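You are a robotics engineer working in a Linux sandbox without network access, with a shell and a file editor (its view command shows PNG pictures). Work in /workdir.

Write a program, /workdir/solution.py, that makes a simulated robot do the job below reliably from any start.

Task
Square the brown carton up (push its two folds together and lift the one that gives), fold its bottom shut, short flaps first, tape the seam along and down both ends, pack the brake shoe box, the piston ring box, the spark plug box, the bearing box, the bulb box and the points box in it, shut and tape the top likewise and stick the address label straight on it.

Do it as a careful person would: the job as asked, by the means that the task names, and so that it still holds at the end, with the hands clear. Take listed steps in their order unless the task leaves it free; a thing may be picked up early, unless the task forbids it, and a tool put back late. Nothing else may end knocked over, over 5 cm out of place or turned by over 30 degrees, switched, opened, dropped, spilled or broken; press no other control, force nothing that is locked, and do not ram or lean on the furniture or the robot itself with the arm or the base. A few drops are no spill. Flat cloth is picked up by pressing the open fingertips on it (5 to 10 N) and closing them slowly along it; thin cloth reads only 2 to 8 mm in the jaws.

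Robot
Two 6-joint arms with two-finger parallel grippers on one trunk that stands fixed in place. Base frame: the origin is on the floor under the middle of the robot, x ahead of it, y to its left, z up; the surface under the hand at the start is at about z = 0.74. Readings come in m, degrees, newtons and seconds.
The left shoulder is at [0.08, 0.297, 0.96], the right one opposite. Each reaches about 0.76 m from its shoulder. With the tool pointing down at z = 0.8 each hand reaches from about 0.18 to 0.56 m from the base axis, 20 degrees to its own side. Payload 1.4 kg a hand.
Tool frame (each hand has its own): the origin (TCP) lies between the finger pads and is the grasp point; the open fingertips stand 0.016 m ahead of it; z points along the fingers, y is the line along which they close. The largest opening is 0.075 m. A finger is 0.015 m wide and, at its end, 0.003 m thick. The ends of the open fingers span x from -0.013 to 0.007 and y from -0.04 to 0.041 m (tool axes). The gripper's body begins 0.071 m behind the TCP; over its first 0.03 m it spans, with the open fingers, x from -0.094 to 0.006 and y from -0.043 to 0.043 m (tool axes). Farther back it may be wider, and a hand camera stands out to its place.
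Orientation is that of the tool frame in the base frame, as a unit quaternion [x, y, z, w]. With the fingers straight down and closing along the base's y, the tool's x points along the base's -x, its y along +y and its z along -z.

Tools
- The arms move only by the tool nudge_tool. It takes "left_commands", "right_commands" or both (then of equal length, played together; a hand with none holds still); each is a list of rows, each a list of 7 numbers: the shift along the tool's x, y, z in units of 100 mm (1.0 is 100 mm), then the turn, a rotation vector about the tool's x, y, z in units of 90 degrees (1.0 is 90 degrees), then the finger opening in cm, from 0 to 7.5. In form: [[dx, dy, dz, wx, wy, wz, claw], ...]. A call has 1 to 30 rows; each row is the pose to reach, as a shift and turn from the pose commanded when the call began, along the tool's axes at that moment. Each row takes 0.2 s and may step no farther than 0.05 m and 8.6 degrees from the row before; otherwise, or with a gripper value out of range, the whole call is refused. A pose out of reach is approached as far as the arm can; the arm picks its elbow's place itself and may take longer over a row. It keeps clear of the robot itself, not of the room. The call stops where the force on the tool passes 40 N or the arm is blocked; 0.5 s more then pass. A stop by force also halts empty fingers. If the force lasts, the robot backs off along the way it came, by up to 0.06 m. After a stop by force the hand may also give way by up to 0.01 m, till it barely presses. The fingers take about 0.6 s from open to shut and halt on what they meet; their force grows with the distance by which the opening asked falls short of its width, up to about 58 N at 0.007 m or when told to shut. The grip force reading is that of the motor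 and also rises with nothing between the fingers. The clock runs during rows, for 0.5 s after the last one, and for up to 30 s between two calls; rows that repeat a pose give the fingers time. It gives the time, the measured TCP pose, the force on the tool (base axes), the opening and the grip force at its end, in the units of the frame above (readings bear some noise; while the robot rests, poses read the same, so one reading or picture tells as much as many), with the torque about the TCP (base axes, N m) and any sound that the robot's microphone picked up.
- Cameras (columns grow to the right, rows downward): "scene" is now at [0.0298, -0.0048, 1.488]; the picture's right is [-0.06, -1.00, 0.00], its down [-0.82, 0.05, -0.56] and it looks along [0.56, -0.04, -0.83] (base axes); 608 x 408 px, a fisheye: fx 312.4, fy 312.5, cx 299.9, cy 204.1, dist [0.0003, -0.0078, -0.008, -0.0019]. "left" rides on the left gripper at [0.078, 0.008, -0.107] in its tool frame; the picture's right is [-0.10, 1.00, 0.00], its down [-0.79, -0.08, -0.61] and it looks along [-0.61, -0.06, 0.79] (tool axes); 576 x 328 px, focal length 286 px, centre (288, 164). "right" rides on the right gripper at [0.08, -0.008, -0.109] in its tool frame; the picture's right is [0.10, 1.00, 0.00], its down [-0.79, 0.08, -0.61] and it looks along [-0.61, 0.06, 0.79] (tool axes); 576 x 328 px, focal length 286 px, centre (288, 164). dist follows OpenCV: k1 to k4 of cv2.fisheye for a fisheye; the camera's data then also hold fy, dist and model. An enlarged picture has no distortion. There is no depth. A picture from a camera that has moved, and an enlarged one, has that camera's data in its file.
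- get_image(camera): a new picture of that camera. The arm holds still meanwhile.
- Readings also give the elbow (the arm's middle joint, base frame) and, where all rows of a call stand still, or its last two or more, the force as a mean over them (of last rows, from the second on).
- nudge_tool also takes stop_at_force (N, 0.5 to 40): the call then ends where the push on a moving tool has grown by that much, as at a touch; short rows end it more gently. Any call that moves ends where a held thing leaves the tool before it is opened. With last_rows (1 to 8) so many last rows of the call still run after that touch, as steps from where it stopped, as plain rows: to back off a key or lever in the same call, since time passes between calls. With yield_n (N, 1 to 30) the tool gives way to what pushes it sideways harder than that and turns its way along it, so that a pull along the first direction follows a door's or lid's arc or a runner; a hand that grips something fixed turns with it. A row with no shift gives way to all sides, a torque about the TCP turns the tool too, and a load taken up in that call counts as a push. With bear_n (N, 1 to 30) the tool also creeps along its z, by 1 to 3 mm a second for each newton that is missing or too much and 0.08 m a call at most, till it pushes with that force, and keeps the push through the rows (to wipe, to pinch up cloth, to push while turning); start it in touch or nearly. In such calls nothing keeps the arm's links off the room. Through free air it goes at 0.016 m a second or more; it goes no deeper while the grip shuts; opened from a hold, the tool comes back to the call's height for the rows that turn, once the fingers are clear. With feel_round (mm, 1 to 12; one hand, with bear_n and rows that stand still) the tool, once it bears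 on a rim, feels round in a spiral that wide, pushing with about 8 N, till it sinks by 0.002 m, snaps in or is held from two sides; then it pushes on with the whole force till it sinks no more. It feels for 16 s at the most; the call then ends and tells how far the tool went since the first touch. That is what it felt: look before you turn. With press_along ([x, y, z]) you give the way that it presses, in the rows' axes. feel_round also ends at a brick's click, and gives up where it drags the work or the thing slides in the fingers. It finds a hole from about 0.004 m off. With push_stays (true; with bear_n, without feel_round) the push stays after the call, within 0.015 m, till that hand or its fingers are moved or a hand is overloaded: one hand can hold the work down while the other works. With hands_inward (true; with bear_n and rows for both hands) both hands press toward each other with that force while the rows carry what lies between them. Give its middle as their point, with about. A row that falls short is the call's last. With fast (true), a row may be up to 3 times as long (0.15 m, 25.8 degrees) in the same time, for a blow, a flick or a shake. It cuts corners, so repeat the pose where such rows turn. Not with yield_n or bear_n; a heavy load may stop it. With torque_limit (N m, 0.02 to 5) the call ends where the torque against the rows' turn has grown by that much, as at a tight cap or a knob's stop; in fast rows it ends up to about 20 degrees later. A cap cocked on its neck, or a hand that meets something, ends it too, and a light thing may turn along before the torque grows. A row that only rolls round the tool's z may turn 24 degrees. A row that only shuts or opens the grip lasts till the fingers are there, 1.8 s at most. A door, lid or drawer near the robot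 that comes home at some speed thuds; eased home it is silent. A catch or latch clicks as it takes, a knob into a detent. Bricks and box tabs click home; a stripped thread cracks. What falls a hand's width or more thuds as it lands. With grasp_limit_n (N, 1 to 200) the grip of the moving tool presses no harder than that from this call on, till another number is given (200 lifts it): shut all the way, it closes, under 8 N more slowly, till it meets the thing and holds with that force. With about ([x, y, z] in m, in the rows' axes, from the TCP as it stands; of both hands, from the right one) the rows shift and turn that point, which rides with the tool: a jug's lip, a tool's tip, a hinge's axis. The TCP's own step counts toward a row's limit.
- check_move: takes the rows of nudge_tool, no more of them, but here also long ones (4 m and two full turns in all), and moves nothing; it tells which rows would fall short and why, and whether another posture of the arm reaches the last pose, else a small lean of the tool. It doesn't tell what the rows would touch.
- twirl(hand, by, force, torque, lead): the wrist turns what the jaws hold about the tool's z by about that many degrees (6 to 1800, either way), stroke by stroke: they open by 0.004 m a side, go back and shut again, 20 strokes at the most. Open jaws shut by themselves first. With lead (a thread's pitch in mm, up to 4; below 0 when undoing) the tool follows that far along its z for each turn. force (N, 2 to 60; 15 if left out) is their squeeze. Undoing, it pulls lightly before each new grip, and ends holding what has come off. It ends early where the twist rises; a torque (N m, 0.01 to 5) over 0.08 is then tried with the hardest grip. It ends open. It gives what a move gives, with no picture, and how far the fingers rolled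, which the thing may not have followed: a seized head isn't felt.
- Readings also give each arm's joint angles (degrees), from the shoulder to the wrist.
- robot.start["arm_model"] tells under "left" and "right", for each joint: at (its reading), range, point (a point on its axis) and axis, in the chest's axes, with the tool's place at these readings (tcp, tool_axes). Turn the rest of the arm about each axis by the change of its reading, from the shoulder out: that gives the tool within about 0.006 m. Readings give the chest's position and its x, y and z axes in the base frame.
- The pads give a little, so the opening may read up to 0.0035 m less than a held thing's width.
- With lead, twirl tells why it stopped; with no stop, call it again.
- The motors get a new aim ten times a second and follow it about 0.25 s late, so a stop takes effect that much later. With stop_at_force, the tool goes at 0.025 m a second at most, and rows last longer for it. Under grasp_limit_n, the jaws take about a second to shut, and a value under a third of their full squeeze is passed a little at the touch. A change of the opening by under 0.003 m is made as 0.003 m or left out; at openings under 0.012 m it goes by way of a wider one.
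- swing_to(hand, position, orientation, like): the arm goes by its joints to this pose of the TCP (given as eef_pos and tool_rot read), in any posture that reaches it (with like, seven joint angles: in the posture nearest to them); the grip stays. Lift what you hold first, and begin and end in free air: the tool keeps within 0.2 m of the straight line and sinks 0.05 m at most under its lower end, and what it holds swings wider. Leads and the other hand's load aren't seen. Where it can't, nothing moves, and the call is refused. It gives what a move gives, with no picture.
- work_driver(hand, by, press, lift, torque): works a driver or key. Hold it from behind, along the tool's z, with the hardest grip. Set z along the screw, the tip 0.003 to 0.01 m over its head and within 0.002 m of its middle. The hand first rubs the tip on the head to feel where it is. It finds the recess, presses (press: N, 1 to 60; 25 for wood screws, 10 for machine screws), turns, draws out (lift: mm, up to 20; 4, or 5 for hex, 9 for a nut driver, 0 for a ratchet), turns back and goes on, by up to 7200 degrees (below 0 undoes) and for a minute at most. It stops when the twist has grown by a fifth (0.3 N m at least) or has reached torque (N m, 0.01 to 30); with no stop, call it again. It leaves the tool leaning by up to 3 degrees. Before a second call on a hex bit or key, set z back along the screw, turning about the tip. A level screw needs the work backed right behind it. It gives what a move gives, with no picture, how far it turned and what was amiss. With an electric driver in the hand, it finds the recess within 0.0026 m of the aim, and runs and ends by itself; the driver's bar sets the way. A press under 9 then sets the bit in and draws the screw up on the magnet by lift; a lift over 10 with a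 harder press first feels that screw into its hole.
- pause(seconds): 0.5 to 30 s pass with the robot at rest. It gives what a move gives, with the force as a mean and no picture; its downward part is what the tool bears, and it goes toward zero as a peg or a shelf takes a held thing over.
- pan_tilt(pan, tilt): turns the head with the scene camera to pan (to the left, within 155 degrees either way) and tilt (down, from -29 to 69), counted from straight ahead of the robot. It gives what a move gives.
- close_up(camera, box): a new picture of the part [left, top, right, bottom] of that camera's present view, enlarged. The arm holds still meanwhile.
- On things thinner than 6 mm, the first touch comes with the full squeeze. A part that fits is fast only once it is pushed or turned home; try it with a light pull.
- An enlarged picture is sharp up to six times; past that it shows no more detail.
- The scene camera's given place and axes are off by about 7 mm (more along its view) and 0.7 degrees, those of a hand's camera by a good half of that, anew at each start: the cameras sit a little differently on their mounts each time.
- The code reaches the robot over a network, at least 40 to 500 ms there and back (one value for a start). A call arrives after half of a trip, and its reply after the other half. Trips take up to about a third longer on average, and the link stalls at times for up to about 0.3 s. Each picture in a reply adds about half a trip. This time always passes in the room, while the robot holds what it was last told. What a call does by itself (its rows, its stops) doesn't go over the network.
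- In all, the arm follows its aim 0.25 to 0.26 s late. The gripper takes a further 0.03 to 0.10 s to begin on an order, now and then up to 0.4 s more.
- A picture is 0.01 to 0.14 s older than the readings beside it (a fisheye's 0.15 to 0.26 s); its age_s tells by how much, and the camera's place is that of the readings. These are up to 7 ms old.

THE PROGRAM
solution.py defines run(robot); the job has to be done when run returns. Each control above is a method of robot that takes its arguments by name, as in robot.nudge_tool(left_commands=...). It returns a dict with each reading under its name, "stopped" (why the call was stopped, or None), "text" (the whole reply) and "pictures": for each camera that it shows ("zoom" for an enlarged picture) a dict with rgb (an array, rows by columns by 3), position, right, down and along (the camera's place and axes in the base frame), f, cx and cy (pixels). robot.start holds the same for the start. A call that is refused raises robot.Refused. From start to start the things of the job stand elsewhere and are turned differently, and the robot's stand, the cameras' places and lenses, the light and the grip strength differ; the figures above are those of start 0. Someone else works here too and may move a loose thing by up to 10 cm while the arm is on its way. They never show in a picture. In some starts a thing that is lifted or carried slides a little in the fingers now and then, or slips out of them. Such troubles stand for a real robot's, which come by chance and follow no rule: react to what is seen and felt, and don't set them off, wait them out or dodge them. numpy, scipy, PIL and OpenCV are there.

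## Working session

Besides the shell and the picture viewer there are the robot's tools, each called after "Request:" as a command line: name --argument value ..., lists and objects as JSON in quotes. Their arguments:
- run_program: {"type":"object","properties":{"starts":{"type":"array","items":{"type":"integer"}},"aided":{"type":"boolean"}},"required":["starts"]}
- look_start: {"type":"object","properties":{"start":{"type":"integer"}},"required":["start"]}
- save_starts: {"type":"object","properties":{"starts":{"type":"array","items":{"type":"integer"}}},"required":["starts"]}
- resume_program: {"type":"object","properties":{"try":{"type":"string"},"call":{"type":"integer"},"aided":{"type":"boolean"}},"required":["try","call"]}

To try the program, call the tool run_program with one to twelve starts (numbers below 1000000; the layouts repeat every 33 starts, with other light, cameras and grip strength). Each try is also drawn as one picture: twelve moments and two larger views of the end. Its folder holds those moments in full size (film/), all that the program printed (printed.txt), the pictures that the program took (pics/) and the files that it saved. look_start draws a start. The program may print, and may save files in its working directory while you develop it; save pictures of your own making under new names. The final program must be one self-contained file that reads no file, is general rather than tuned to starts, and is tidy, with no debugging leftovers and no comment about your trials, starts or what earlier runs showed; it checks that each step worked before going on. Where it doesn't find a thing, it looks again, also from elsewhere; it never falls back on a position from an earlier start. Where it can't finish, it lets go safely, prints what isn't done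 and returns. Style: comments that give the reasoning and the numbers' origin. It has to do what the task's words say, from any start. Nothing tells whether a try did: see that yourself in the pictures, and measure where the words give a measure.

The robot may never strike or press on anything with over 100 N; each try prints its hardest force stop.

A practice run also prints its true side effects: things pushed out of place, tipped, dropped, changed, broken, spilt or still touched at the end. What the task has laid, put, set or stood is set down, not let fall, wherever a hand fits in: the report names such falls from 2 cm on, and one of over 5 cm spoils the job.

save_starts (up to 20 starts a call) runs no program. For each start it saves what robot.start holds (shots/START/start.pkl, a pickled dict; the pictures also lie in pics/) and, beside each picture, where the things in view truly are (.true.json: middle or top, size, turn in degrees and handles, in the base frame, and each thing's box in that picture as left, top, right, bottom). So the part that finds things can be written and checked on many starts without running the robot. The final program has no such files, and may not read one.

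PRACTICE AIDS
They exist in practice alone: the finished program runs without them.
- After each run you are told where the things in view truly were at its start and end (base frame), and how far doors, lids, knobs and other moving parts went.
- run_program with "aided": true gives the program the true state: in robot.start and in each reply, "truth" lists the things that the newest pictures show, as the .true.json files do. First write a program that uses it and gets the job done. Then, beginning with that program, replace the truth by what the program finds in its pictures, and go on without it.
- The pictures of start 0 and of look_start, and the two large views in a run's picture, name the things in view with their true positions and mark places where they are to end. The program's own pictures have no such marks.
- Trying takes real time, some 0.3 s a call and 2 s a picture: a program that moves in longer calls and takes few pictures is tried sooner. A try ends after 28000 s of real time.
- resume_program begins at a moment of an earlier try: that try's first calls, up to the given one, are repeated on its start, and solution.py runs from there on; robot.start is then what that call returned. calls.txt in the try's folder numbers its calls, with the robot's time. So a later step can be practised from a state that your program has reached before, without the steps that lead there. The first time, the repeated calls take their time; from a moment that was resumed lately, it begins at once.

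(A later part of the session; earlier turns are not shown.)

```bash
cd /workdir; cat src/c_view.py src/d_things.py
```

```text
# --------------------------------------------------------------------------------------- pictures

# Colours are told apart by log(R/G) and log(G/B), which shade and exposure leave alone. These are
# the ranges (low, high) of the two, measured with the carton's colour balanced to CARD_COLOUR.
CARD_COLOUR = vec(0.2, 0.36)
COLOURS = {
    "card": ((0.12, 0.28), (0.28, 0.46)),
    "wood": ((0.1, 0.27), (0.1, 0.28)),
    "grey": ((-0.12, 0.1), (-0.11, 0.17)),
    "blue": ((-3, -0.03), (-3, -0.14)),
    "green": ((-3, -0.14), (0.04, 3)),
    "red": ((0.36, 4), (-0.3, 0.25)),
    "orange": ((0.28, 1.2), (0.27, 4)),
    "yellow": ((-0.1, 0.28), (0.48, 4)),
}


class View:
    """An enlarged picture (a pinhole view), with the camera's mounting error taken out."""

    def __init__(self, picture, mount, cast, shrink=2):
        rgb = cv2.resize(picture["rgb"], None, fx=1 / shrink, fy=1 / shrink,
                         interpolation=cv2.INTER_AREA)
        logs = np.log(cv2.GaussianBlur(rgb.astype(np.float32), (0, 0), 0.7) + 4)
        self.chroma = logs[..., :2] - logs[..., 1:] - cast
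        self.light = logs.mean(-1)
        self.shape = self.light.shape
        self.focal = picture["f"] / shrink
        self.middle = vec(picture["cx"], picture["cy"]) / shrink - 0.5
        self.hidden = np.zeros(self.shape, bool)
        self.picture = picture
        self.remount(mount)

    def remount(self, mount):
        """mount: the camera's shift (3 numbers) and turn (3 more) from where it is said to be."""
        given = np.column_stack([self.picture[axis] for axis in ("right", "down", "along")])
        self.position = self.picture["position"] + given @ mount[:3]
        self.axes = given @ turned(mount[3:])

    def project(self, points):
        d = (points - self.position) @ self.axes
        return self.middle + self.focal * d[..., :2] / np.maximum(d[..., 2:], 0.05)

    def locate(self, pixels, height):
        """The points at that height which these pixels show."""
        flat = (pixels - self.middle) / self.focal
        rays = flat @ self.axes[:, :2].T + self.axes[:, 2]
        return self.position + rays * (height - self.position[2]) / rays[..., 2:]

    def scale(self, points):
        """Pixels per metre at these points."""
        return self.focal / np.maximum((points - self.position) @ self.axes[:, 2], 0.05)

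    def brush(self, point, size):
        return np.ones((round(size * self.scale(point)) | 1,) * 2, np.uint8)

    def mask(self, *colours):
        found = np.zeros(self.shape, bool)
        for colour in colours:
            low, high = np.transpose(COLOURS[colour])
            found |= ((self.chroma > low) & (self.chroma < high)).all(-1)
        return found

    def table_light(self):
        wood = self.light[self.mask("wood")]
        return np.median(wood if len(wood) else self.light)

    def draw(self, parts):
        """The silhouette of a body made of convex parts, each given by its corner points."""
        canvas = np.zeros(self.shape, np.uint8)
        for part in parts:
            hull = cv2.convexHull(np.rint(self.project(part) * 16).astype(np.int32))
            cv2.fillConvexPoly(canvas, hull, 1, shift=4)
        return canvas

    def cover(self, spheres, margin):
        """The pixels that these spheres, grown by a margin, may hide."""
        canvas = np.zeros(self.shape, np.uint8)
        radii = (spheres[:, 3] + margin) * self.scale(spheres[:, :3])
        for pixel, radius in zip(self.project(spheres[:, :3]), radii):
            cv2.circle(canvas, np.rint(pixel).astype(int).tolist(), int(radius), 1, -1)
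        return canvas > 0

    def sample(self, image, points):
        """The values of a map of this view at a grid of points."""
        return cv2.remap(image.astype(np.float32), self.project(points).astype(np.float32), None,
                         cv2.INTER_NEAREST)

    def patches(self, mask, least, most=np.inf):
        """The pixels of each patch of a mask whose area on the table is within these bounds."""
        _, labels = cv2.connectedComponents(mask.astype(np.uint8))
        patches = [np.argwhere(labels == k)[:, ::-1]
                   for k in np.flatnonzero(np.bincount(labels.ravel()) > 30) if k]
        return [patch for patch in patches
                if least < len(patch) / self.scale(self.locate(patch.mean(0), TABLE))**2 < most]

    def fit(self, weights, parts, start, scales, prior=0.0, finest=0.04):
        """Parameters for which the silhouette of parts(parameters) gathers the most weight.

        A pattern search that tries each parameter alone and in pairs, so as not to stall on a
        ridge. With prior, straying from the start costs that share of the area per scale squared.
        """
        weights = weights.astype(np.float32)
        start, scales = np.asarray(start, float), np.asarray(scales, float)
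        cost = np.asarray(prior) * self.draw(parts(start)).sum()

        def score(p):
            canvas = self.draw(parts(p))
            gathered = cv2.mean(weights, canvas)[0] * cv2.countNonZero(canvas)
            return gathered - (cost * ((p - start) / scales)**2).sum()

        single = np.eye(len(start))
        pairs = [a + sign * b for i, a in enumerate(single[:3]) for b in single[i + 1:]
                 for sign in (-1, 1)]
        best, value, size = start, score(start), 1.0
        while size > finest:
            before = value
            for direction, sign in product([*single, *pairs], (-1, 1)):
                while (tried := score(trial := best + sign * size * direction * scales)) > value:
                    best, value = trial, tried
            size *= 1 if value > before + 0.002 * abs(before) else 0.5
        return best, value


# ----------------------------------------------------------------------------------------- things

# The carton, measured between its fold lines: half its length, half its width, its walls' height
# and its flaps' length. Its own x runs across it and its y along the seam.
LONG, SHORT, WALL, FLAP = 0.1115, 0.0765, 0.101, 0.075
CARD = 0.004  # thickness: by so much the short flaps are hinged below the long ones
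SIDES = np.array([X, Y, -X, -Y])  # far, left, near, right while the carton's yaw is 0
FAR_SIDE, LEFT_SIDE, NEAR_SIDE, RIGHT_SIDE = range(4)

BOXES = {  # colour; length, width and height
    "brake shoe box": ("blue", vec(0.11, 0.052, 0.036)),
    "bulb box": ("grey", vec(0.07, 0.04, 0.038)),
    "spark plug box": ("yellow", vec(0.09, 0.026, 0.026)),
    "points box": ("orange", vec(0.055, 0.038, 0.024)),
    "bearing box": ("green", vec(0.054, 0.054, 0.022)),
    "piston ring box": ("red", vec(0.056, 0.056, 0.018)),
}
LABEL_HALF, LABEL_HEIGHT = vec(0.057, 0.038, 0), 0.815  # its x points from the free end inwards


@dataclass
class Tube:
    """The carton lying on a long wall. At a rise of 0 degrees it is flat, at 90 it is square."""

    centre: np.ndarray  # of the wall that it lies on, at z = 0
    yaw: float
    rise: float
    taped: bool = False  # its far end is shut
    scales = (0.006, 0.006, 4, 8)

    @property
    def axes(self):
        return rot(Z, self.yaw)

    def at(self, across, along, z):
        return self.centre + self.axes @ vec(across, along, z)

    def numbers(self):
        return np.r_[self.centre[:2], self.yaw, self.rise]

    def having(self, p):
        return replace(self, centre=vec(p[0], p[1], 0), yaw=p[2], rise=np.clip(p[3], 0, 150))

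    def parts(self):
        wall = 2 * SHORT - CARD
        layers = ((0, TABLE), (-wall * cos(self.rise), TABLE + 2 * CARD + wall * sin(self.rise)))
        ends = (-WALL / 2 - FLAP, WALL / 2 + (CARD if self.taped else FLAP))
        return [self.centre + vec(*((x, y + shift, z) for x in ends for y in (-LONG, LONG)
                                    for shift, z in layers)) @ self.axes.T]

    def blocks(self):
        local = self.parts()[0] @ self.axes
        return [Block(self.axes @ local.mean(0), self.axes, np.ptp(local, axis=0) / 2)]


@dataclass
class Carton:
    """The carton standing: inverted, on the edges of its top flaps, or upright on its bottom."""

    centre: np.ndarray  # at z = 0
    yaw: float
    inverted: bool
    flaps: np.ndarray = field(default_factory=lambda: np.zeros(4))  # by side: 0 open, 90 shut
    skew: float = 0.0  # degrees out of square
    scales = (0.006, 0.006, 4, 3, 20, 20, 20, 20)

    @property
    def axes(self):
        return rot(Z, self.yaw)

    @property
    def top(self):
        """The height of the long flaps' hinges."""
        return TABLE + WALL + (FLAP + 0.001 if self.inverted else 0.002)

    def at(self, across, along, above):
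        return self.centre + self.axes @ vec(across, along, self.top + above)

    def numbers(self):
        return np.r_[self.centre[:2], self.yaw, self.skew, self.flaps]

    def having(self, p):
        return replace(self, centre=vec(p[0], p[1], 0), yaw=p[2], skew=p[3],
                       flaps=np.clip(p[4:], -60, 90))

    def flap(self, side, angle):
        """The middle of a flap's hinge, and as axes its outer normal, hinge and way to its edge."""
        out = self.axes @ SIDES[side]
        along = np.cross(Z, out)
        hinge = self.at(*SIDES[side, :2] * (SHORT, LONG), -CARD * (side % 2))
        return hinge, rot(along, -angle) @ np.column_stack([out, along, Z])

    def blocks(self):
        height = (self.top - TABLE) / 2
        blocks = [Block(self.at(0, 0, -height), self.axes, vec(SHORT, LONG, height))]
        for side, angle in enumerate(self.flaps):
            hinge, axes = self.flap(side, angle)
            half = vec(CARD / 4, (SHORT if side % 2 else LONG) - 0.002, FLAP / 2)
            blocks.append(Block(hinge + axes[:, 2] * FLAP / 2, axes, half))
        return blocks

    def parts(self):
        shear = np.outer(self.axes[:, 0], self.axes[:, 1]) * sin(self.skew)
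        corners = [block.corners() for block in self.blocks()]
        return [points + (points - self.centre) @ shear for points in corners]


@dataclass
class Gun:
    """The tape gun. Its x runs from the handle to the roller and its z along the roll's axle."""

    origin: np.ndarray
    axes: np.ndarray
    HEIGHT = TABLE + 0.029  # of the origin while it lies on its side
    WEIGHT, CENTRE = 4.3, vec(0.04, 0, 0)  # from the joint torques while it is held
    ROLL, ROLL_RADIUS = vec(0.036, 0.01, 0), 0.055
    ROLLER, ROLLER_RADIUS = vec(0.1415, -0.05, 0), 0.012
    GRIP = vec(-0.05, -0.016, 0)  # on the handle, as near the roll as the fingers can go
    SPHERES = vec(*[(x, -0.016, 0, 0.016) for x in np.linspace(-0.14, -0.04, 6)],
                  *[(*(vec(0.036, 0.01, 0) + 0.029 * heading(a)), 0.028) for a in range(0, 360, 45)],
                  *[(0.1415, -0.05, z, 0.012) for z in (-0.016, 0, 0.016)],
                  *[(0.11, -0.025, z, 0.017) for z in (-0.011, 0.011)])

    def at(self, point):
        return self.origin + self.axes @ point

    def blocks(self):
        return [Block(self.at(centre), self.axes, vec(*half)) for centre, half in (
            ((-0.0875, -0.016, 0), (0.066, 0.0125, 0.012)), (self.ROLL, (0.05, 0.05, 0.027)),
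            ((0.12, -0.035, 0), (0.033, 0.028, 0.027)))]

    def parts(self):
        """What shows red or orange: the handle and the roll."""
        rim = self.ROLL + self.ROLL_RADIUS * rot(Z, np.arange(0, 360, 15))[:, :, 0]
        roll = np.vstack([rim + 0.025 * Z, rim - 0.025 * Z])
        return [self.blocks()[0].corners(), self.origin + roll @ self.axes.T]

    def spheres(self):
        return placed(self.SPHERES, self.origin, self.axes)


def lying(point, yaw, half):
    """A block that lies on the table."""
    return Block(vec(point[0], point[1], TABLE + half[2]), rot(Z, yaw), half)


def yaw_of(thing):
    return bearing(thing.axes[:, 0])


def feeder_of(label):
    """The feeder under the label: 0.12 square, with the label's near end overhanging by 0.024."""
    return lying(label.centre + 0.026 * label.axes[:, 0], yaw_of(label), vec(0.059, 0.06, 0.0375))
```

```bash
cd /workdir; cat src/e_eyes.py
```

```text
# ------------------------------------------------------------------------------------------ sight

HEAD_TILT = 55  # from here the whole table is in view
BRIGHT_COLOURS = ("blue", "green", "red", "orange", "yellow")
# The last 0.04 of the shut fingers in tool axes: a wedge, measured in enlarged pictures.
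FINGERS = vec(*((x, side * y, z) for z, back, y in ((0, -0.0047, 0.0013), (-0.04, -0.0363, 0.0085))
                for x in (back, 0.007) for side in (-1, 1)))


def long_way(points):
    """The bearing, within 90 degrees of straight ahead, along which the points spread most."""
    return wrap(bearing(np.linalg.eigh(np.cov(points[:, :2].T))[1][:, 1]), 180)


class Eyes:
    """Finds things with the head camera."""

    def __init__(self, rig):
        self.rig = rig
        self.mount, self.cast = np.zeros(6), np.zeros(2)
        self.head = self.edge = self.wall = self.card = None
        self.turn(0)

    def turn(self, pan):
        self.rig.read(self.rig.robot.pan_tilt(pan=pan, tilt=HEAD_TILT))
        self.head = self.rig.robot.get_image(camera="scene")["pictures"]["scene"]

    def view(self, point, size, shrink=2):
        """An enlarged picture of that size around a point, knowing what the arms hide in it."""
        head = self.head
        ray = point - head["position"]
        aside = vec(ray @ head["right"], ray @ head["down"])
        angle = np.arctan2(norm(aside), ray @ head["along"])  # a fisheye's radius grows with it
        radius = min(size / 2 * head["f"] / norm(ray), 200)
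        limits = head["rgb"].shape[1::-1]
        pixel = np.clip(vec(head["cx"], head["cy"]) + head["f"] * angle * unit(aside),
                        radius, vec(*limits) - radius)
        box = np.r_[pixel - radius, pixel + radius].astype(int).tolist()
        reply = self.rig.read(self.rig.robot.close_up(camera="scene", box=box))
        view = View(reply["pictures"]["zoom"], self.mount, self.cast, shrink)
        for arm in self.rig.arms:
            body = view.cover(arm.spheres(arm.joints, arm.opening), 0.025)
            view.hidden |= body & ~view.mask("card", "wood", *BRIGHT_COLOURS)
        return view

    def balance(self):
        """Take the camera's colour cast from the carton, the largest patch of its colour."""
        view = self.view(vec(0.45, 0, TABLE), 0.8)
        for _ in range(3):
            patches = view.patches(view.mask("card") & (view.light > view.table_light()), 0.002)
            if not patches:
                raise Trouble("the carton is not in sight")
            columns, rows = max(patches, key=len).T
            cast = np.median(view.chroma[rows, columns], 0) - CARD_COLOUR
            self.cast = self.cast + cast
            view.chroma -= cast

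    def room(self):
        """Find the table's near edge, its right end (a wall) and the standing instruction card."""
        view = self.view(vec(0.45, -0.15, TABLE), 1.0, shrink=1)
        xs, ys = np.arange(0.12, 0.9, 0.002), np.arange(-0.7, 0.4, 0.004)
        grid = np.stack([*np.meshgrid(xs, ys, indexing="ij"), np.full((len(xs), len(ys)), TABLE)], -1)
        light, wood, grey = (view.sample(image, grid) for image in
                             (view.light, view.mask("wood"), view.mask("grey")))
        # The floor is wooden too, but the table's edge shows as a step in brightness all along.
        counted = (wood[4:] > 0) & (abs(ys) < 0.4)
        step = np.ma.median(np.ma.array(light[4:] - light[:-4], mask=~counted), 1).filled(0)
        step[(xs[4:] > 0.42) | (counted.sum(1) < 50)] = 0
        self.edge = edge = xs[np.flatnonzero(step > 0.6 * step.max()).max()]
        front = (xs > edge + 0.01) & (xs < edge + 0.09)
        self.wall = ys[np.flatnonzero(wood[front].mean(0) > 0.6).min()]
        # The card is the only grey thing on the table that is over 0.2 wide.
        grey[xs < edge + 0.3] = grey[xs > edge + 0.58] = grey[:, ys < self.wall + 0.2] = 0
        wide = cv2.morphologyEx(grey, cv2.MORPH_CLOSE, np.ones((5, 9)))
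        wide = cv2.morphologyEx(wide, cv2.MORPH_OPEN, np.ones((3, 51)), borderValue=0)
        rows, columns = np.nonzero(wide)
        if not len(rows):
            raise Trouble("the instruction card is not in sight")
        foot = columns[rows < rows.min() + 12]
        ends = ys[foot.min()], ys[foot.max()]
        self.card = lying((xs[rows.min()] + 0.1, np.mean(ends)), 0, vec(0.1, np.ptp(ends) / 2, 0.17))

    def fingertip(self, arm):
        """The shut fingertips against the table or the carton: a view and their pixel, or None."""
        view = self.view(arm.tip, 0.13, shrink=1)
        grey = np.clip((0.2 - view.chroma.sum(-1)) / 0.1, -1, 1)  # wood has 0.35, the fingers 0
        shift, wedge = np.zeros(2), FINGERS @ arm.axes.T

        def tip(p):
            return arm.tip + view.axes[:, :2] @ p

        for radius in (0.035, 0.022, 0.022):
            weights = grey * view.cover(np.r_[tip(shift), 0][None], radius)
            shift, score = view.fit(weights, lambda p: [tip(p) + wedge], shift, (0.004, 0.004))
        seen = weights.clip(0).sum()
        return (view, view.project(tip(shift))) if score > 0.9 * seen > 0 else None

    def carton(self, guesses, others=()):
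        """The carton, as whichever of the guesses explains the picture best once fitted to it."""
        for size in (0.56, 0.9):
            view = self.view(guesses[0].blocks()[0].centre + 0.02 * Z, size)
            view.hidden |= (view.draw(others) > 0) | view.mask("orange")  # tape is orange
            card = view.mask("card") & ~view.hidden
            weights = np.where(view.hidden, 0, 2.0 * card - 1)
            patches = view.patches(card, 0.0035)
            if not patches:
                continue

            def fitted(guess):
                prior = np.r_[0, 0, 0, 2e-4, [3e-4] * 4][:len(guess.scales)]
                p, score = view.fit(weights, lambda p: guess.having(p).parts(), guess.numbers(),
                                    guess.scales, prior)
                shape = view.draw(guess.having(p).parts())
                area = sum(len(patch) for patch in patches
                           if len(patch) > 0.2 * shape.sum()
                           or shape[patch[:, 1], patch[:, 0]].mean() > 0.3)
                return score / max(area, (weights * shape).clip(0).sum(), 1), guess.having(p)

            found = [fitted(guess) for guess in guesses]
            if max(f[0] for f in found) < 0.95:  # it has moved: start where the colour now is
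                for guess, turn in product(guesses, (0, -30, 30)):
                    pixels = np.argwhere(view.draw(guess.parts()))[:, ::-1].mean(0)
                    now, before = view.locate(vec(np.vstack(patches).mean(0), pixels), TABLE + 0.08)
                    found.append(fitted(replace(guess, centre=guess.centre + now - before,
                                                yaw=guess.yaw + turn)))
            quality, best = max(found, key=lambda f: f[0])
            if quality > 0.9:
                return best
        raise Trouble("the carton does not look as it should")

    def fit_box(self, view, name, guess):
        """A box fitted near a guess, and how well it stands out from the table around it."""
        colour = BOXES[name][0]
        foreign = view.mask("wood", "card", *(c for c in BRIGHT_COLOURS if c != colour))
        if colour == "orange":  # glare on its top gives it the carton's colour
            foreign &= ~(view.mask("card") & (view.light > view.table_light() + 0.1))
        foreign = cv2.morphologyEx(foreign.astype(np.uint8), cv2.MORPH_OPEN,
                                   view.brush(guess.centre, 0.004))  # print is not table
        weights = (1.0 - 2 * foreign) * ~view.hidden
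        p, _ = view.fit(weights, lambda p: [lying(p, p[2], guess.half).corners()],
                        np.r_[guess.centre[:2], yaw_of(guess)], (0.006, 0.006, 10), prior=1e-4)
        box = lying(p, p[2], guess.half)
        inside = (view.draw([box.corners()]) > 0) & ~view.hidden
        around = (view.draw([replace(box, half=box.half + 0.006).corners()]) > 0) & ~inside
        around &= ~view.hidden
        if not inside.any() or not around.any() or view.mask(colour)[inside].mean() < 0.12:
            return 0, box
        return weights[inside].mean() - weights[around].clip(0).mean(), box

    def box_in(self, view, name):
        """The best of the patches that have a box's colour, fitted."""
        colour, size = BOXES[name]
        found = [(0, None)]
        for patch in view.patches(view.mask(colour) & ~view.hidden, 0.0003, most=0.012):
            points = view.locate(patch, TABLE + 0.7 * size[2])
            middle = points.mean(0)
            if middle[0] > self.edge - 0.01 and self.card.gap(np.r_[middle, 0]) > 0:
                found += [self.fit_box(view, name, lying(middle, long_way(points) + turn, size / 2))
                          for turn in (0, 45, 90)]
        return max(found, key=lambda f: f[0])

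    def beside(self, carton, point, size):
        """A view in which the carton counts as hiding what is behind it."""
        view = self.view(point, size)
        view.hidden |= view.mask("card") & (cv2.dilate(view.draw(carton.parts()), None) > 0)
        return view

    def box(self, name, guess, carton):
        """A box on the table near where it was, or None."""
        quality, box = self.fit_box(self.beside(carton, guess.centre, 0.22), name, guess)
        if quality < 0.75:
            quality, box = self.box_in(self.beside(carton, guess.centre, 0.42), name)
            if quality > 0.6:
                quality, box = self.fit_box(self.beside(carton, box.centre, 0.22), name, box)
        return box if quality > 0.6 else None

    def boxes(self, names, carton):
        """Those of the named boxes that lie anywhere on the table."""
        views = [self.beside(carton, vec(0.5, y, TABLE), 0.6) for y in (0.38, 0.05)]
        found = {}
        for name in names:
            quality, box = max((self.box_in(view, name) for view in views), key=lambda f: f[0])
            if quality > 0.55 and (box := self.box(name, box, carton)):
                found[name] = box
        return found

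    def gun(self, near):
        """The gun lying on the table. Its roll is the widest patch of red and orange."""
        view = self.view(near, 0.56)
        colour = view.mask("red", "orange")
        depth = cv2.distanceTransform(cv2.dilate(colour.astype(np.uint8), np.ones((3, 3))),
                                      cv2.DIST_L2, 3)
        roll = view.locate(vec(*np.unravel_index(depth.argmax(), depth.shape)[::-1]), Gun.HEIGHT)
        weights = np.where(view.hidden, 0, 2.0 * colour - 1)

        def posed(p):
            return Gun(vec(p[0], p[1], Gun.HEIGHT) - rot(Z, p[2]) @ Gun.ROLL, rot(Z, p[2]))

        yaw = max(range(-180, 180, 5),
                  key=lambda a: (weights * view.draw(posed((*roll[:2], a)).parts())).sum())
        p, score = view.fit(weights, lambda p: posed(p).parts(), (*roll[:2], yaw), (0.005, 0.005, 3))
        area = view.draw(posed(p).parts())
        if score < 0.8 * area[~view.hidden].sum() or score < 0.25 * area.sum():
            raise Trouble("the tape gun is not in sight")
        return posed(p)

    def label(self, near, height, size=0.3):
        """The label lying level at a height: a patch of its size, brighter than the carton."""
        view = self.view(vec(near[0], near[1], height), size)
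        found = [(0, None)]
        for level in (0.5, 0.7, 0.9):  # log brightness above the table; the paper has 0.9 to 1.2
            white = view.mask("grey") & (view.light > view.table_light() + level)
            white = cv2.morphologyEx(white.astype(np.uint8), cv2.MORPH_CLOSE,
                                     view.brush(near, 0.008)) > 0  # wider than the print
            for patch in view.patches(white, 0.004, most=0.014):
                points = view.locate(patch, height)

                def posed(p):
                    return Block(vec(p[0], p[1], height), rot(Z, p[2]), LABEL_HALF)

                p, score = view.fit(2.0 * white - 1, lambda p: [posed(p).corners()],
                                    (*points.mean(0)[:2], long_way(points)), (0.003, 0.003, 3))
                found.append((score / max(len(patch), view.draw([posed(p).corners()]).sum()),
                              posed(p)))
        quality, label = max(found, key=lambda f: f[0])
        return label if quality > 0.75 else None
```

```bash
cd /workdir; cat dev/h1.py dev/h2.py dev/h3.py dev/geo.py dev/lib1.py
```

```text
HS=(('left',1),('right',-1))
def lerp(a,b,t): return np.array(a,float)+(np.array(b,float)-a)*t
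def turn_short(B,C,y0,C1,y1,top):
    def pose(s,t,half,F=0,up=0):
        R0=rot(Z,y0+(y1-y0)*t); R=rot(Z,(y0+(y1-y0)*t)*.5)@rot(Y,-25)@rot(X,-s*50)@DOWN@rot(Z,s*-20); h='left' if s>0 else 'right'
        return pushed(h,tip(lerp(C,C1,t)+R0[:,1]*s*half+Z*(top-.035+up),R),R,-R0[:,1]*s*F)+(0,)
    B.go(**{h:[pose(s,0,.16,up=.04),pose(s,0,.13)] for h,s in HS})
    B.go(**{h:[pose(s,0,.113),pose(s,0,.113,3),pose(s,.5,.113,3),pose(s,1,.113,3),pose(s,1,.113,3),pose(s,1,.135)] for h,s in HS},v=.008,w=3)
    B.go(**{h:pose(s,1,.17,up=.08) for h,s in HS})
def turn_long(B,C,y0,C1,y1,top):
    def pose(s,t,half,up=0):
        y=y0+(y1-y0)*t; R0=rot(Z,y); k=(y-20)/48
        R=ypr(*(lerp((-89,61,-100),(-90,45,-97),k) if s>0 else lerp((0,45,45),(45,42,56),k)))
        return tip(lerp(C,C1,t)+R0@V(half,.08,0)*s+Z*(top-.03+up),R),R,0
    def pre(s):
        p,R,g=pose(s,0,.105,.06); return p+rot(Z,y0)[:,1]*s*.08,R,g
    for h,s in HS: B.joint(h,*pre(s))
    B.go(**{h:pose(s,0,.105) for h,s in HS})
    B.go(**{h:[pose(s,t,.078) for t in np.linspace(0,1,5)] for h,s in HS},v=.008,w=3,hold=2)
    B.go(**{h:[pose(s,1,.11),pose(s,1,.125,.07)] for h,s in HS})
def long_flaps(B,C,R0,top):
    def pose(s,a,out=0,F=0):
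        k=np.clip(a/88,0,1); R=ypr(*(lerp((-76,52,-117),(-75,49,-92),k) if s>0 else lerp((83,44,124),(86,47,86),k)))
        n=Z*cs(a)[1]+R0[:,0]*s*cs(a)[0]; return pushed('left' if s>0 else 'right',tip(flap_pt(C,R0,top,X*s,.076,a,.05)+out,R),R,-n*F)+(0,)
    for h,s in HS: B.joint(h,*pose(s,0,R0[:,0]*s*.05))
    B.go(**{h:[pose(s,a,F=np.interp(a,[-10,20,90],[0,3,5])) for a in np.linspace(-10,90,9)] for h,s in HS},v=.012,hold=18); B.pic('scene'); tr(B,'held'); B.st()
    B.go(**{h:[pose(s,a) for a in (80,50,20)]+[pose(s,20,R0[:,0]*s*.05+Z*.04)] for h,s in HS},v=.02); B.pic('scene'); tr(B,'free')
def state(B):
    B.pic('scene'); T=B.truth['brown carton']; y=T['yaw']+90; R0=rot(Z,y); tr(B)
    return V(*T['centre'][:2],0)+R0[:,0]*.0765,y,R0
def sf_pose(C,R0,top,s,a,F=0,r=.054):
    h='left' if s>0 else 'right'; g=np.interp(a,[0,60,100,150],[55,38,18,2]); b=np.interp(a,[0,100],[25,14] if s<0 else [-10,8])
    R=R0@rot(Y,-b)@rot(X,-s*g)@DOWN
    d=R0[:,1]*s; n=Z*cs(a)[1]+d*cs(a)[0]
    return pushed(h,tip(flap_pt(C,R0,top-.004,Y*s,.111,a,r)-R0[:,0]*.022,R),R,-n*F)+(0,)
def short_flaps(B,C,R0,top,a0=-25):
    def arc(A,F=0,**k): B.go(**{h:[sf_pose(C,R0,top,s,a,F) for a in A] for h,s in HS},**k)
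    for h,s in HS: B.joint(h,*sf_pose(C,R0,top,s,a0))
    arc(np.linspace(a0+10,154,10),3.5,v=.02); B.read(B.r.pause(seconds=4)); B.pic('scene'); tr(B,'deep'); B.st()
    arc(np.linspace(150,45,6),v=.02); tr(B,'back')
    B.go(**{h:(B.a[h].cp+R0[:,1]*s*.06+Z*.04,) for h,s in HS})
def lf_R(s,a):
    k=np.clip(a/88,0,1); return ypr(*(lerp((-76,52,-117),(-75,49,-92),k) if s>0 else lerp((83,44,124),(86,47,86),k)))
HN={1:'left',-1:'right'}
def press(s,P,R,F=V(0,0,0),g=0): return pushed(HN[s],tip(P,R),R,F)+(g,)
def fold_long(B,C,R0,top,s,first):
    d=R0[:,0]*s; back=C-d*.08+Z*(top-.012); Rb=lf_R(-s,0)
    def pt(a,r): return flap_pt(C,R0,top,X*s,.076,a,r)
    A={HN[s]:press(s,pt(0,.058)+d*.03,lf_R(s,0)),HN[-s]:press(-s,back-d*.03,Rb)}
    if first:
        for h in A: B.joint(h,*A[h])
    B.go(**A)
    P=[];Q=[]
    for a,r,F in ((0,.058,0),(8,.058,7),(20,.06,8),(35,.062,7),(50,.058,6),(70,.054,6),(90,.05,6)):
        n=Z*cs(a)[1]+d*cs(a)[0]; dn=Z*F*.3*cs(a)[0]
        P.append(press(s,pt(a,r),lf_R(s,a),-n*F-dn)); Q.append(press(-s,back,Rb,d*F*cs(a)[0]))
    B.go(**{HN[s]:P,HN[-s]:Q},v=.008,hold=15); B.pic('scene'); tr(B,'held')
    B.go(**{HN[s]:[press(s,pt(a,.055),lf_R(s,a)) for a in (70,45,20)]+[press(s,pt(0,.058)+d*.03,lf_R(s,0))],HN[-s]:[press(-s,back-d*.03,Rb)]*4},v=.02); tr(B,'free')
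def hold1(C,R0,top,up=0,F=0,a=.07):
    R=R0@ypr(-90,42,0); return pushed('left',tip(C+R0[:,1]*a+Z*(top+.003+up),R),R,-Z*F)+(7.5,)
def jaw_fold(B,C,R0,top):
    trim={h:0. for h,s in HS}
    def nominal(s,gam,out,hh):
        d=R0[:,0]*s
        R,w=jaw_R(d,gam,*((34,-5,-1) if s>0 else (15,1,1)))
        return tip(C+d*(.076+.003+out)+Z*(top+hh)+w*.039,R),R
    def pose(s,gam,out,hh,F=0):
        p,R=nominal(s,gam,out,hh); p1,R1=pushed(HN[s],p,R,-R0[:,0]*s*F)
        p1[2]=p[2]+.3*(p1[2]-p[2])+trim[HN[s]]
        return p1,R1,7.5
    def both(L,**k):
        B.go(**{h:[pose(s,*x) for x in L] for h,s in HS},**k)
        for h,s in HS:
            e=B.a[h].p-nominal(s,*L[-1][:3])[0]
            trim[h]-=.7*e[2]
    for h,s in HS: B.joint(h,*pose(s,38,.075,0))
    both([(38,.052,-.004)])
    both([(38,.04,-.004,4)],v=.008)
    both([(38,.02,-.004,7)],v=.008)
    both([(38,0,-.004,10)],v=.008,hold=2)
    both([(52,0,-.015,7)],v=.008,w=3)
    both([(62,0,-.015,6)],v=.008,w=3,hold=12); B.pic('scene'); tr(B,'turned')
    both([(52,0,-.015,0),(40,.01,0),(38,.075,.02)],v=.015,w=4)
def flatten_long(B,C,R0,top):
    def pose(s,a,out=0,F=0):
        n=Z*cs(a)[1]+R0[:,0]*s*cs(a)[0]; R=lf_R(s,a)
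        return pushed(HN[s],tip(flap_pt(C,R0,top,X*s,.076,a,.05)+out,R),R,-n*F)+(0,)
    for h,s in HS: B.joint(h,*pose(s,15,R0[:,0]*s*.03))
    B.go(**{h:[pose(s,a,F=np.interp(a,[20,50,90],[0,4,7])) for a in np.linspace(20,90,7)] for h,s in HS},v=.012,hold=18); B.pic('scene'); tr(B,'held'); B.st()
    B.go(**{h:[pose(s,a) for a in (80,60,40)]+[pose(s,40,R0[:,0]*s*.07+Z*.03)] for h,s in HS},v=.02)
def take_gun(B):
    B.joint('left',V(.25,.45,.98),DOWN,7.5)
    B.joint('right',V(.2,-.42,1.0),DOWN,6)
    z=zoom_at(B,'scene',V(.47,-.33,.77),.45)
    hd,yaw,hub=find_gun(z,V(.47,-.33)); print(hd,yaw,hub)
    G=rot(Z,yaw); R=G@gripR(0,0); p=hd+G[:,0]*.04
    B.go(right=[(p+Z*.2,R),(p+Z*.07,R,6)],hold=2)
    B.go(right=(p,R,6),v=.015,hold=2)
    B.go(right=(None,None,0),hold=4); B.st('grip','r')
    B.go(right=(p+Z*.1,R),v=.015)
    G=rot(Z,-80); p=V(.35,-.27,.769)
    B.go(right=[(p+Z*.1,G@gripR(0,0)),(p+Z*.04,None)])
    B.go(right=(p+Z*.003,None),v=.008,hold=2)
    B.go(right=(None,None,6),hold=3); B.go(right=(p+Z*.14,None))
    B.joint('right',V(.25,-.4,.98),DOWN); B.pic('scene')
    T=B.truth['red tape gun']; print(T); G=rot(Z,T['yaw']); p=V(*T['centre'])+G@GRIP; R=G@gripR(15,1); p[2]=.757
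    B.joint('right',p-R[:,2]*.12,R); B.go(right=(p,R),v=.015,hold=2)
    B.go(right=(None,None,0),hold=4); gt(B,'grip')
    B.go(right=(p+Z*.2,None),v=.02,hold=2); B.pic('scene'); gt(B,'lift')
def park_gun(B):
    G=rot(Z,-80); R=G@gripR(15,1); p=V(.35,-.29,.759)
    B.joint('right',p+Z*.2,R,0); B.go(right=(p+Z*.06,R),hold=2); gt(B,'above')
    B.go(right=(p+Z*.003,R),v=.008,hold=3); gt(B,'down')
    B.go(right=(None,None,6),hold=3); B.go(right=(p-R[:,2]*.13,R))
def turn_cw(B,C,y0,C1,y1,top):
    def pose(s,t,half,up=0):
        y=y0+(y1-y0)*t; R0=rot(Z,y)
        T=((-65,57,-69),(-77,57,-122),(-61,39,-130)) if s>0 else ((93,53,151),(91,59,123),(94,71,14))
        T=((-77,55,-100),(-77,55,-115),(-61,39,-130)) if s>0 else ((90,58,90),(91,60,80),(94,68,50))
        R=ypr(*[np.interp(y,(15,40,66),[t[i] for t in T]) for i in range(3)])
        return tip(lerp(C,C1,t)+R0@V(.05,half,0)*s+Z*(top-.037+up),R),R,0
    for h,s in HS: B.joint(h,*pose(s,0,.135,.055))
    B.go(**{h:pose(s,0,.13) for h,s in HS})
    B.go(**{h:[pose(s,t,.113) for t in np.linspace(0,1,7)] for h,s in HS},v=.008,w=3,hold=2)
    B.go(**{h:[pose(s,1,.14),pose(s,1,.16,.02)] for h,s in HS})
def pinch_R(s,b): return rot(Y,-b)@rot(X,-s*45)@DOWN@rot(Z,-s*40)
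def quarter(B,C,R0,off,z0,zmax,z1,dx=0,F=6,n=14,dy=0):
    ax,ay=R0[:,0],R0[:,1]
    def pose(s,x,z,b,w,F=0):
        R=pinch_R(s,b*.75+5); return press(s,C+ax*x+Z*z+ay*(s*w+dy*np.clip((40-b)/58,0,1)),R,-ay*s*F+Z*.4*(F>0))
    def both(L,**k): B.go(**{h:[pose(s,*x) for x in L] for h,s in HS},**k)
    def show(t):
        if QUIET and t not in ('free','low'): return
        B.pic('scene'); T=B.truth['brown carton']; o=''
        for h,s in HS:
            w=V(*B.truth['brown carton %s wall'%h]['centre']); a=B.a[h]; d=(a.p+a.R[:,2]*.016-w); c,sn=cs(T['tilt']-TL); x,z=d@ax,d[2]
            o+=' %s %d,%d,%d F%.1f'%(h[0],(x*c-z*sn)*1e3,(x*sn+z*c)*1e3,d@ay*s*1e3,a.f@ay*s)
        print(t,T['centre'],T['yaw'],T['tilt'],o)
    TL=B.truth['brown carton']['tilt']
    for h,s in HS: B.joint(h,*pose(s,off,z0+.03,40,.16))
    both([(off,z0,40,.135)],hold=1)
    both([(off,z0,40,.113),(off,z0,40,.112,F)],v=.008,hold=2); show('pinch')
    for t in np.arange(1,n+1)/n:
        both([(off+dx*t,z0+(zmax-z0)*np.sin(min(1,t*1.5)*np.pi/2),40-58*t,.112,F)],v=.006,w=3); show('%.2f'%t)
    both([(off+dx,z1+.02,-18,.112,F)],v=.01); show('low')
    both([(off+dx,z1-.003,-18,.112,F)],v=.006,hold=2); show('down')
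    both([(off+dx,z1,-18,.125),(off+dx,z1+.02,-18,.16)],v=.01); show('free')
def run(robot):
    B=Bot(robot); B.Rt.cg=0; top=.917
    B.joint('left',V(.25,.45,.98),DOWN,0)
    park_gun(B); B.joint('right',V(.3,-.3,.98),DOWN,0)
    C,y,R0=state(B); t=B.truth['address label']; az=t['yaw']+90; A=hdir(az); L=V(*t['centre'])
    turn_cw(B,C,y,V(.44,.04,0),-3,top); C,y,R0=state(B)
    if y>6: turn_short(B,C,y,V(.42,.04,0),-5,top); C,y,R0=state(B)
    R=labR(az,30); E=L-A*.040
    via(B,'right',V(.33,-.35,1.0),labR(30,45),3)
    via(B,'right',tip(E-A*.05+Z*.08,R),R,3); B.go(right=(tip(E-A*.045+Z*.002,R),R),hold=1); e=B.Rt.cp-B.Rt.p; B.go(right=(B.Rt.cp+e,R),hold=1)
    B.go(right=(tip(E+e,R),R,2.2),v=.008,hold=1)
    B.go(right=(None,None,0),hold=4,grasp_limit_n=20)
    B.go(right=(tip(E+e-A*.1+Z*.12,R),R),v=.008,hold=1); B.pic('right'); lab(B,'off')
    R=labR(y+90,30); P=lambda u,h,w=-.028:C+R0@V(w,u,0)+Z*(top+h)
    via(B,'right',tip(P(-.12,.11),R),R,0); B.go(right=(tip(P(-.025,.095),R),R),hold=2); e=B.Rt.cp-B.Rt.p
    def z(tag):
        zoom_at(B,'scene',P(0,0),.28); t=B.truth['address label']; print(tag,np.round((V(*t['centre'])-P(0,0,0))@R0*1e3),t['yaw']-y,t['tilt'],t['foot_top_z'],np.round((B.Rt.p+B.Rt.R[:,2]*.016-P(0,0,0))@R0*1e3))
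    for u,h in ((-.025,.07),(-.035,.05),(-.045,.025),(-.05,.008)):
        B.go(right=(tip(P(u,h),R)+e,R),v=.008,hold=1); z(h)
    RL=R0@rot(X,-40)@DOWN@rot(Z,-40)
    via(B,'left',tip(P(.12,.06),RL),RL,0); B.go(left=[press(1,P(.035,.02),RL),press(1,P(.035,0),RL),press(1,P(.035,0),RL,-Z*5)],v=.012,hold=2); z('press')
    B.go(right=(None,None,1),hold=3); z('open')
    B.go(right=(B.Rt.cp-R0[:,1]*.035+Z*.004,),v=.005,hold=1); z('back')
    B.go(right=(B.Rt.cp-R0[:,1]*.07+Z*.04,),v=.01,hold=1); z('away')
    B.go(left=[press(1,P(u,0),RL,-Z*4) for u in (.02,0,-.02,-.045)],v=.008,hold=1); z('wiped')
    B.go(left=[press(1,P(-.045,.03),RL),press(1,P(.12,.06),RL)]); z('done')
BOX={'brake shoe box':(.11,.052,.036),'piston ring box':(.056,.056,.018),'spark plug box':(.09,.026,.026),'bearing box':(.054,.054,.022),'bulb box':(.07,.04,.038),'points box':(.055,.038,.024)}
def boxof(B,n):
    t=B.truth[n]; return V(*t['centre']),rot(Z,t['yaw']),V(*BOX[n])/2
def walls(B):
    B.pic('scene'); l,r=(V(*B.truth['brown carton %s wall'%h]['centre']) for h in ('left','right'))
    C=(l+r)/2*[1,1,0]; y=B.truth['brown carton']['yaw']+90; y=(y+90)%180-90; return C,y,rot(Z,y)
def grasps(h,box,obs):
    c,Rb,hs=box; out=[]
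    for k in range(4):
        Rk=Rb@rot(Z,90*k); half=hs[[k%2,1-k%2,2]]
        if half[1]>.03: continue
        for b in range(-10,61,10):
          for sh in (0,.5):
            R=Rk@rot(Y,-b)@DOWN; p=c-Rk[:,0]*half[0]*sh*min(1,.04/half[0]); p[2]=max(.74+.022,c[2]+half[2]-.004)-.012*(1-cs(b)[0])
            o=round(min(.075,2*half[1]+.025),3); S,m=body(h,p,R,o); m=min(m,body(h,p+Z*.05,R,o)[1])
            g=min([boxdist(S,x).min() for x in obs]+[(S[6:,2]-S[6:,3]-.74).min()+.005])
            out.append((min(m/8,g/.008,1.5)-b*.004-sh*.2,p,R,o,m,g,b))
    return max(out,key=lambda o:o[0])
def via(B,h,p,R,g,z=.97):
    a=B.a[h]; q0=ikf(h,a.cp,a.cR)[0]; q1=ikf(h,p,R)[0]; W=[]
    for t in np.linspace(0,1,11)[1:]:
        pp,RR=fk(h,q0+(q1-q0)*t); W.append((pp,RR,g))
    B.go(**{h:W},v=.04,w=8)
def transfer(B,n,spot,obs):
    h='left'; box=boxof(B,n); sc,p,R,o,m,g,b=grasps(h,box,obs+[boxof(B,k) for k in BOX if k!=n and k in B.truth]); print(n,'grasp',round(sc,2),round(m),round(g,3),b)
    via(B,h,p+Z*.06-R[:,2]*.05,R,o*100); B.go(left=(p+Z*.03-R[:,2]*.02,R),hold=1); e=(B.L.cp-B.L.p)*[1,1,0]; B.go(left=(p+e,R),v=.01,hold=1)
    B.go(left=(None,None,0),hold=5,grasp_limit_n=15); pg,Rg=B.L.p.copy(),B.L.R.copy(); B.st('grip','l')
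    B.go(left=(p+Z*.07-R[:,2]*.04,R),v=.015)
    def at(y): T=rot(Z,y); return V(spot[0],spot[1],box[0][2])+T@(p-box[0]),T@R
    y=max(range(-180,180,10),key=lambda y:min(30,body(h,*at(y))[1])-abs(y)*.02); p1,R1=at(y)
    via(B,h,p1+Z*.08,R1,0); B.go(left=(p1+Z*.02,R1),hold=1); B.go(left=(p1-Z*.002,R1),v=.008,hold=1); B.go(left=(None,None,o*100),hold=2); B.go(left=(p1+Z*.06-R1[:,2]*.05,R1))
    via(B,h,V(.25,.45,.98),DOWN,7); B.pic('scene'); print(B.truth[n]['centre'],B.truth[n]['yaw'])
def eased(h,P,R):
    ax=np.cross(-Z,unit((P-V(.06,.3 if h=='left' else -.3,0))*[1,1,0]))
    for a in range(0,60,2):
        T=rot(ax,a)@R
        if body(h,tip(P,T),T)[1]>6: break
    return tip(P,T),T
def pack(B,n,C,R0,u,lean,zb,bp=10,beta=4,w=-.043,depth=.012,inset=.016):
    h='left'; c,Rb,hs=boxof(B,n); top=c[2]+hs[2]
    def cand(k):
        Rk=Rb@rot(Z,90*k); R=Rk@rot(Y,bp)@DOWN; return tip(V(c[0],c[1],top-depth)-Rk[:,0]*(hs[0]-inset),R),R
    p,R=max((cand(k) for k in ((0,1,2,3) if hs[0]==hs[1] else (0,2))),key=lambda x:min(25,body(h,*x)[1])+10*x[1][0,0]*-1); o=min(7.5,hs[1]*200+2.4)
    via(B,h,p+Z*.08,R,o); B.go(left=(p+Z*.03,R),hold=1); e=B.L.cp-B.L.p; B.go(left=(p+e,R),v=.008,hold=2)
    B.go(left=(None,None,0),hold=5,grasp_limit_n=20); B.st('grip','l')
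    B.go(left=(p+Z*.08,R),v=.015,hold=1); B.pic('scene'); t=B.truth[n]; print('lifted',np.round((V(*t['centre'])-B.L.p)@B.L.R*1e3),t['tilt'],B.L.open)
    R=R0@rot(X,lean)@rot(Y,beta)@DOWN; e=V(0,0,0)
    def at(z):
        k=np.interp(z,[.80,.96],[0,1]); p,T=eased(h,C+R0@V(w,u*(1-.3*k),0)+Z*z,R); return p+e,T
    via(B,h,*eased(h,V(.3,.26,.96),DOWN),0); via(B,h,*at(.96),0); B.go(left=at(.96),hold=1); e+=(B.L.cp-B.L.p)*[1,1,0]
    for zs in ((.93,.9,.87),(.85,.83,zb+.015),(zb,)):
        B.go(left=[at(z) for z in zs],v=.012,w=4,hold=1); e+=(B.L.cp-e-B.L.p)*.7
    B.st('in','l'); zoom_at(B,'scene',C+Z*.85,.32); t0=B.truth[n]
    B.go(left=(None,None,hs[1]*200+.7),hold=3); B.go(left=[at(z) for z in (.83,.87,.9,.93,.96)],v=.015); via(B,h,V(.25,.4,.98),DOWN,7); zoom_at(B,'scene',C+Z*.85,.32); t=B.truth[n]
    print(n,np.round((V(*t0['centre'])-C)@R0*1e3),t0['tilt'],'->',np.round((V(*t['centre'])-C)@R0*1e3),t['tilt'],t['yaw'])
def labR(az,tau,psi=0): return rot(Z,az)@rot(Y,tau)@rot(Z,psi)@frame(X,y=Z)
def lab(B,tag):
    t=B.truth['address label']; print(tag,B.t,{k:v for k,v in t.items() if k not in('name','box')},B.Rt.p,B.Rt.open)
import math
def ikf(hand,p,R):
    """fast ik, also returns joint points"""
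    s=1 if hand=='left' else -1
    W=p+R@WR; dx=W[0]-.06; dy=W[1]-.3*s; a=math.atan2(dy,dx); ca,sa=math.cos(a),math.sin(a)
    Rl=np.array([[ca,sa,0],[-sa,ca,0],[0,0,1]])@R
    q4=math.acos(max(-1,min(1,-s*Rl[1,2]))); pit=math.atan2(Rl[0,2],Rl[2,2]); e0,e1=math.sin(pit),math.cos(pit)
    w0=math.hypot(dx,dy)-.02-.074*e0; w1=W[2]-.96-.074*e1
    c=(w0*w0+w1*w1-.264**2-.25224**2)/(2*.264*.25224); over=max(0,c-1); el=math.acos(max(-1,min(1,c)))
    q1=math.atan2(w0,w1)-math.atan2(.25224*math.sin(el),.264+.25224*math.cos(el)); q2=el+.24017-over*3
    q3=(pit-q1-q2+math.pi)%(2*math.pi)-math.pi
    xl=np.array([e1,0,-e0]); q5=-s*math.atan2(-xl@Rl[:,1],xl@Rl[:,0])
    q=np.degrees([-s*a,q1,q2,q3,q4,q5]); r=V(ca,sa,0); S=V(.06,.3*s,.96)+r*.02
    E=S+.264*(r*math.sin(q1)+Z*math.cos(q1)); e=r*e0+Z*e1
    return q,(S,E,W-.074*e,W,np.cross(V(-sa,ca,0),e))
WR=V(-.044,0,-.1663)
def _hand(o):
    S=[]
    for z,xb,t in ((.016,-.006,.003),(.004,-.015,.004),(-.008,-.025,.006),(-.02,-.035,.01),(-.033,-.048,.014),(-.045,-.07,.019),(-.056,-.094,.023)):
        for x in np.linspace(xb,.006,3):
            for sg in (1,-1): S+=[(x,sg*(o/2+t),z,0)]
    for x in (-.094,-.044,.006):
        for y in (-1,0,1): S+=[(x,y*max(.043,o/2+.026),-.066,0),(x,y*.043,-.095,0)]
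    S+=[(-.044,0,-.08,.03)]+[(-.044,0,z,.03) for z in (-.11,-.135)]+[(.086,0,-.122,.018),(.05,0,-.124,.007),(.02,0,-.124,.007)]
    return np.array(S)
_H={}
def body(h,p,R,o=0.):
    if o not in _H: _H[o]=_hand(o)
    S=_H[o].copy(); S[:,:3]=p+S[:,:3]@R.T
    q,(Sh,E,F,W,b)=ikf(h,p,R)
    A=[(*W,.035),(*(W-b*.05),.035),(*F,.047)]+[(*(F+(E-F)*t),.045) for t in (.2,.4,.6,.8,1)]+[(*(E+(Sh-E)*t),.05) for t in (.2,.4,.6,.8,1)]
    return np.vstack([S,A]),min(np.min(np.minimum(q-LO,HI-q)),q[2]-14)
from scipy.spatial.distance import cdist
def gap(A,B): return (cdist(A[:,:3],B[:,:3])-A[:,3:]-B[:,3]).min()
GUN=np.array([(u,-.016,0,.017) for u in np.linspace(-.14,-.04,6)]+[(.037+.03*cs(a)[0],.009+.03*cs(a)[1],0,.03) for a in range(0,360,45)]+[(.1415,-.05,w,.012) for w in (-.016,0,.016)]+[(.11,-.025,w,.018) for w in (-.012,.012)])
def gunbody(P,G):
    S=GUN.copy(); S[:,:3]=P+(S[:,:3]-ROLLER)@G.T; return S
def obsgap(S,obs): return min(boxdist(S,b).min() for b in obs.values())
def ypr(a,b,c):
    """azimuth the tool points to, tilt from down, roll"""
    return rot(Z,a)@rot(Y,-b)@DOWN@rot(Z,c)
def search(f,lo,hi,n=600,iters=6,seed=0,x0=None):
    rng=np.random.default_rng(seed); lo=np.array(lo,float);hi=np.array(hi,float)
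    P=rng.uniform(lo,hi,(n,len(lo)))
    if x0 is not None: P[0]=x0
    F=np.array([f(x) for x in P])
    for it in range(iters):
        k=np.argsort(-F)[:12]; P=P[k];F=F[k]
        N=np.clip(P[rng.integers(0,6 if it>2 else 12,n//4)]+rng.normal(0,1,(n//4,len(lo)))*(hi-lo)*.1*.65**it,lo,hi)
        P=np.vstack([P,N]);F=np.r_[F,[f(x) for x in N]]
    k=np.argsort(-F)[:3]; return P[k],F[k]
def slab(C,R0,top,d,half,off,a,dz=0):
    """flap as a thick slab lying inward of its outer face"""
    d=R0@d; e=np.cross(Z,d); u=Z*cs(a)[0]-d*cs(a)[1]; n=np.cross(e,u)
    return C+d*off+Z*(top+dz)+u*.0375-n*.028,np.column_stack([n,e,u]),V(.03,half,.0375)
def flap_pt(C,R0,top,d,off,a,r,along=0):
    e=R0@np.cross(Z,d); d=R0@d; u=Z*cs(a)[0]-d*cs(a)[1]; n=Z*cs(a)[1]+d*cs(a)[0]
    return C+d*off+e*along+Z*top+u*r+n*.004
def block(C,R0,top): return (C+Z*(top+.74)/2,R0,V(.077,.112,(top-.74)/2))
def jaw_R(d,gam,psi,kap,sg):
    e=np.cross(Z,d); w=-d*cs(gam)[1]+Z*cs(gam)[0]; z=-d*cs(gam)[0]-Z*cs(gam)[1]
    T=rot(z,kap); w=T@w
    return frame(rot(w,psi)@z,y=w*sg),w
def ortho(cam,z,c,half,res=.001):
    n=int(half/res); a=np.arange(n,-n,-1)*res
    P=np.stack([*np.meshgrid(c[0]+a,c[1]+a,indexing='ij'),np.full((2*n,2*n),z)],-1)
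    uv=project(P,cam).astype('f4')
    return cv2.remap(cam['rgb'],uv[...,0],uv[...,1],cv2.INTER_LINEAR),P
def hsv(im):
    h=cv2.cvtColor(cv2.GaussianBlur(im,(0,0),1),cv2.COLOR_RGB2HSV).astype(float); return (h[...,0]*2+60)%360-60,h[...,1]/255,h[...,2]/255
def blobs(m,amin):
    n,L,st,_=cv2.connectedComponentsWithStats(m.astype('u1')); return [L==i for i in np.argsort(-st[:,4]) if i>0 and st[i,4]>=amin]
def find_gun(cam,c):
    im,P=ortho(cam,.775,c,.25); h,s,v=hsv(im); out={}
    for b in blobs((abs(h)<14)&(s>.5)&(v>.25),900):
        p=P[b][:,:2]; m=p.mean(0); w,e=np.linalg.eigh(np.cov((p-m).T)); L=np.sqrt(12*w)
        if L[1]>.09 and L[0]<.05: out['handle']=(m,e[:,1],L)
        elif L[1]<.08 and L[0]>.04:
            p=onz(project(V(*m,.775),cam),cam,.796); out['hub']=(p[:2],L)
    print(out)
    m,u,_=out['handle']; hub=out['hub'][0]; u=u*np.sign(u@(hub-m))
    return V(*m,.769),np.degrees(np.arctan2(u[1],u[0])),V(*hub,.769)
def gunR(Hd,lam):
    c,s=cs(lam); u=-c*Z-s*Hd; v=-(c*Hd-s*Z); return np.column_stack([u,v,np.cross(u,v)])
def gripR(tau,flip):
    c,s=cs(tau); return frame([s,0,-c],y=[0,-1 if flip else 1,0])
def hdir(a): return V(*cs(a),0)
ROLLER=V(.1415,-.05,0); GRIP=V(-.05,-.016,0)
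def gun_tool(P,H,lam,tau=0,grip=GRIP):
    G=gunR(hdir(H),lam); return P+G@(grip-ROLLER),G@gripR(tau,1)
def roller_of(a,tau=15,grip=GRIP):
    G=a.R@gripR(tau,1).T; return a.p+G@(ROLLER-grip),G
def gt(B,tag):
    if QUIET: return
    P,G=roller_of(B.Rt); a=B.Rt; qc=ik('right',a.cp,a.cR)
    print(tag,B.t,'roller',np.round(P,3),'lam %.1f'%np.degrees(np.arcsin(G[2,1])),'lean %.1f'%np.degrees(np.arcsin(G[2,2])),'dq',np.round(a.q-qc,1),'F',a.f,'T',a.tq,a.open,[(t['centre'],t['handles']) for t in B.last.get('truth') or [] if 'gun' in t['name']])
KJ=V(80,80,80,10,10,10)
def axes_of(h,q):
    P,A,t,R=model(h); q=np.radians(q); A=A.astype(float)
    for j in range(5,-1,-1):
        r=rod(A[j],q[j]); P[j+1:]=P[j]+(P[j+1:]-P[j])@r.T; A[j+1:]=A[j+1:]@r.T
    return P,A
def torques(h,q,loads):
    P,A=axes_of(h,q); return sum(np.einsum('ij,ij->i',A,np.cross(at-P,F)) for at,F in loads)
def give(h,q,loads): return np.degrees(torques(h,q,loads)/KJ)
COM=V(.04,0,0)
def gun_cmd(P,H,lam,push=V(0,0,0),tau=15,grip=GRIP):
    p,R=gun_tool(P,H,lam,tau,grip); q=ik('right',p,R); G=gunR(hdir(H),lam)
    return fk('right',q+give('right',q,[(P+G@(COM-ROLLER),Z*4.3),(P,push)]))+(0,)
def pushed(h,p,R,F,at=None):
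    q=ikf(h,p,R)[0]; return fk(h,q+give(h,q,[(p+R[:,2]*.016 if at is None else at,F)]))
QUIET=1
```

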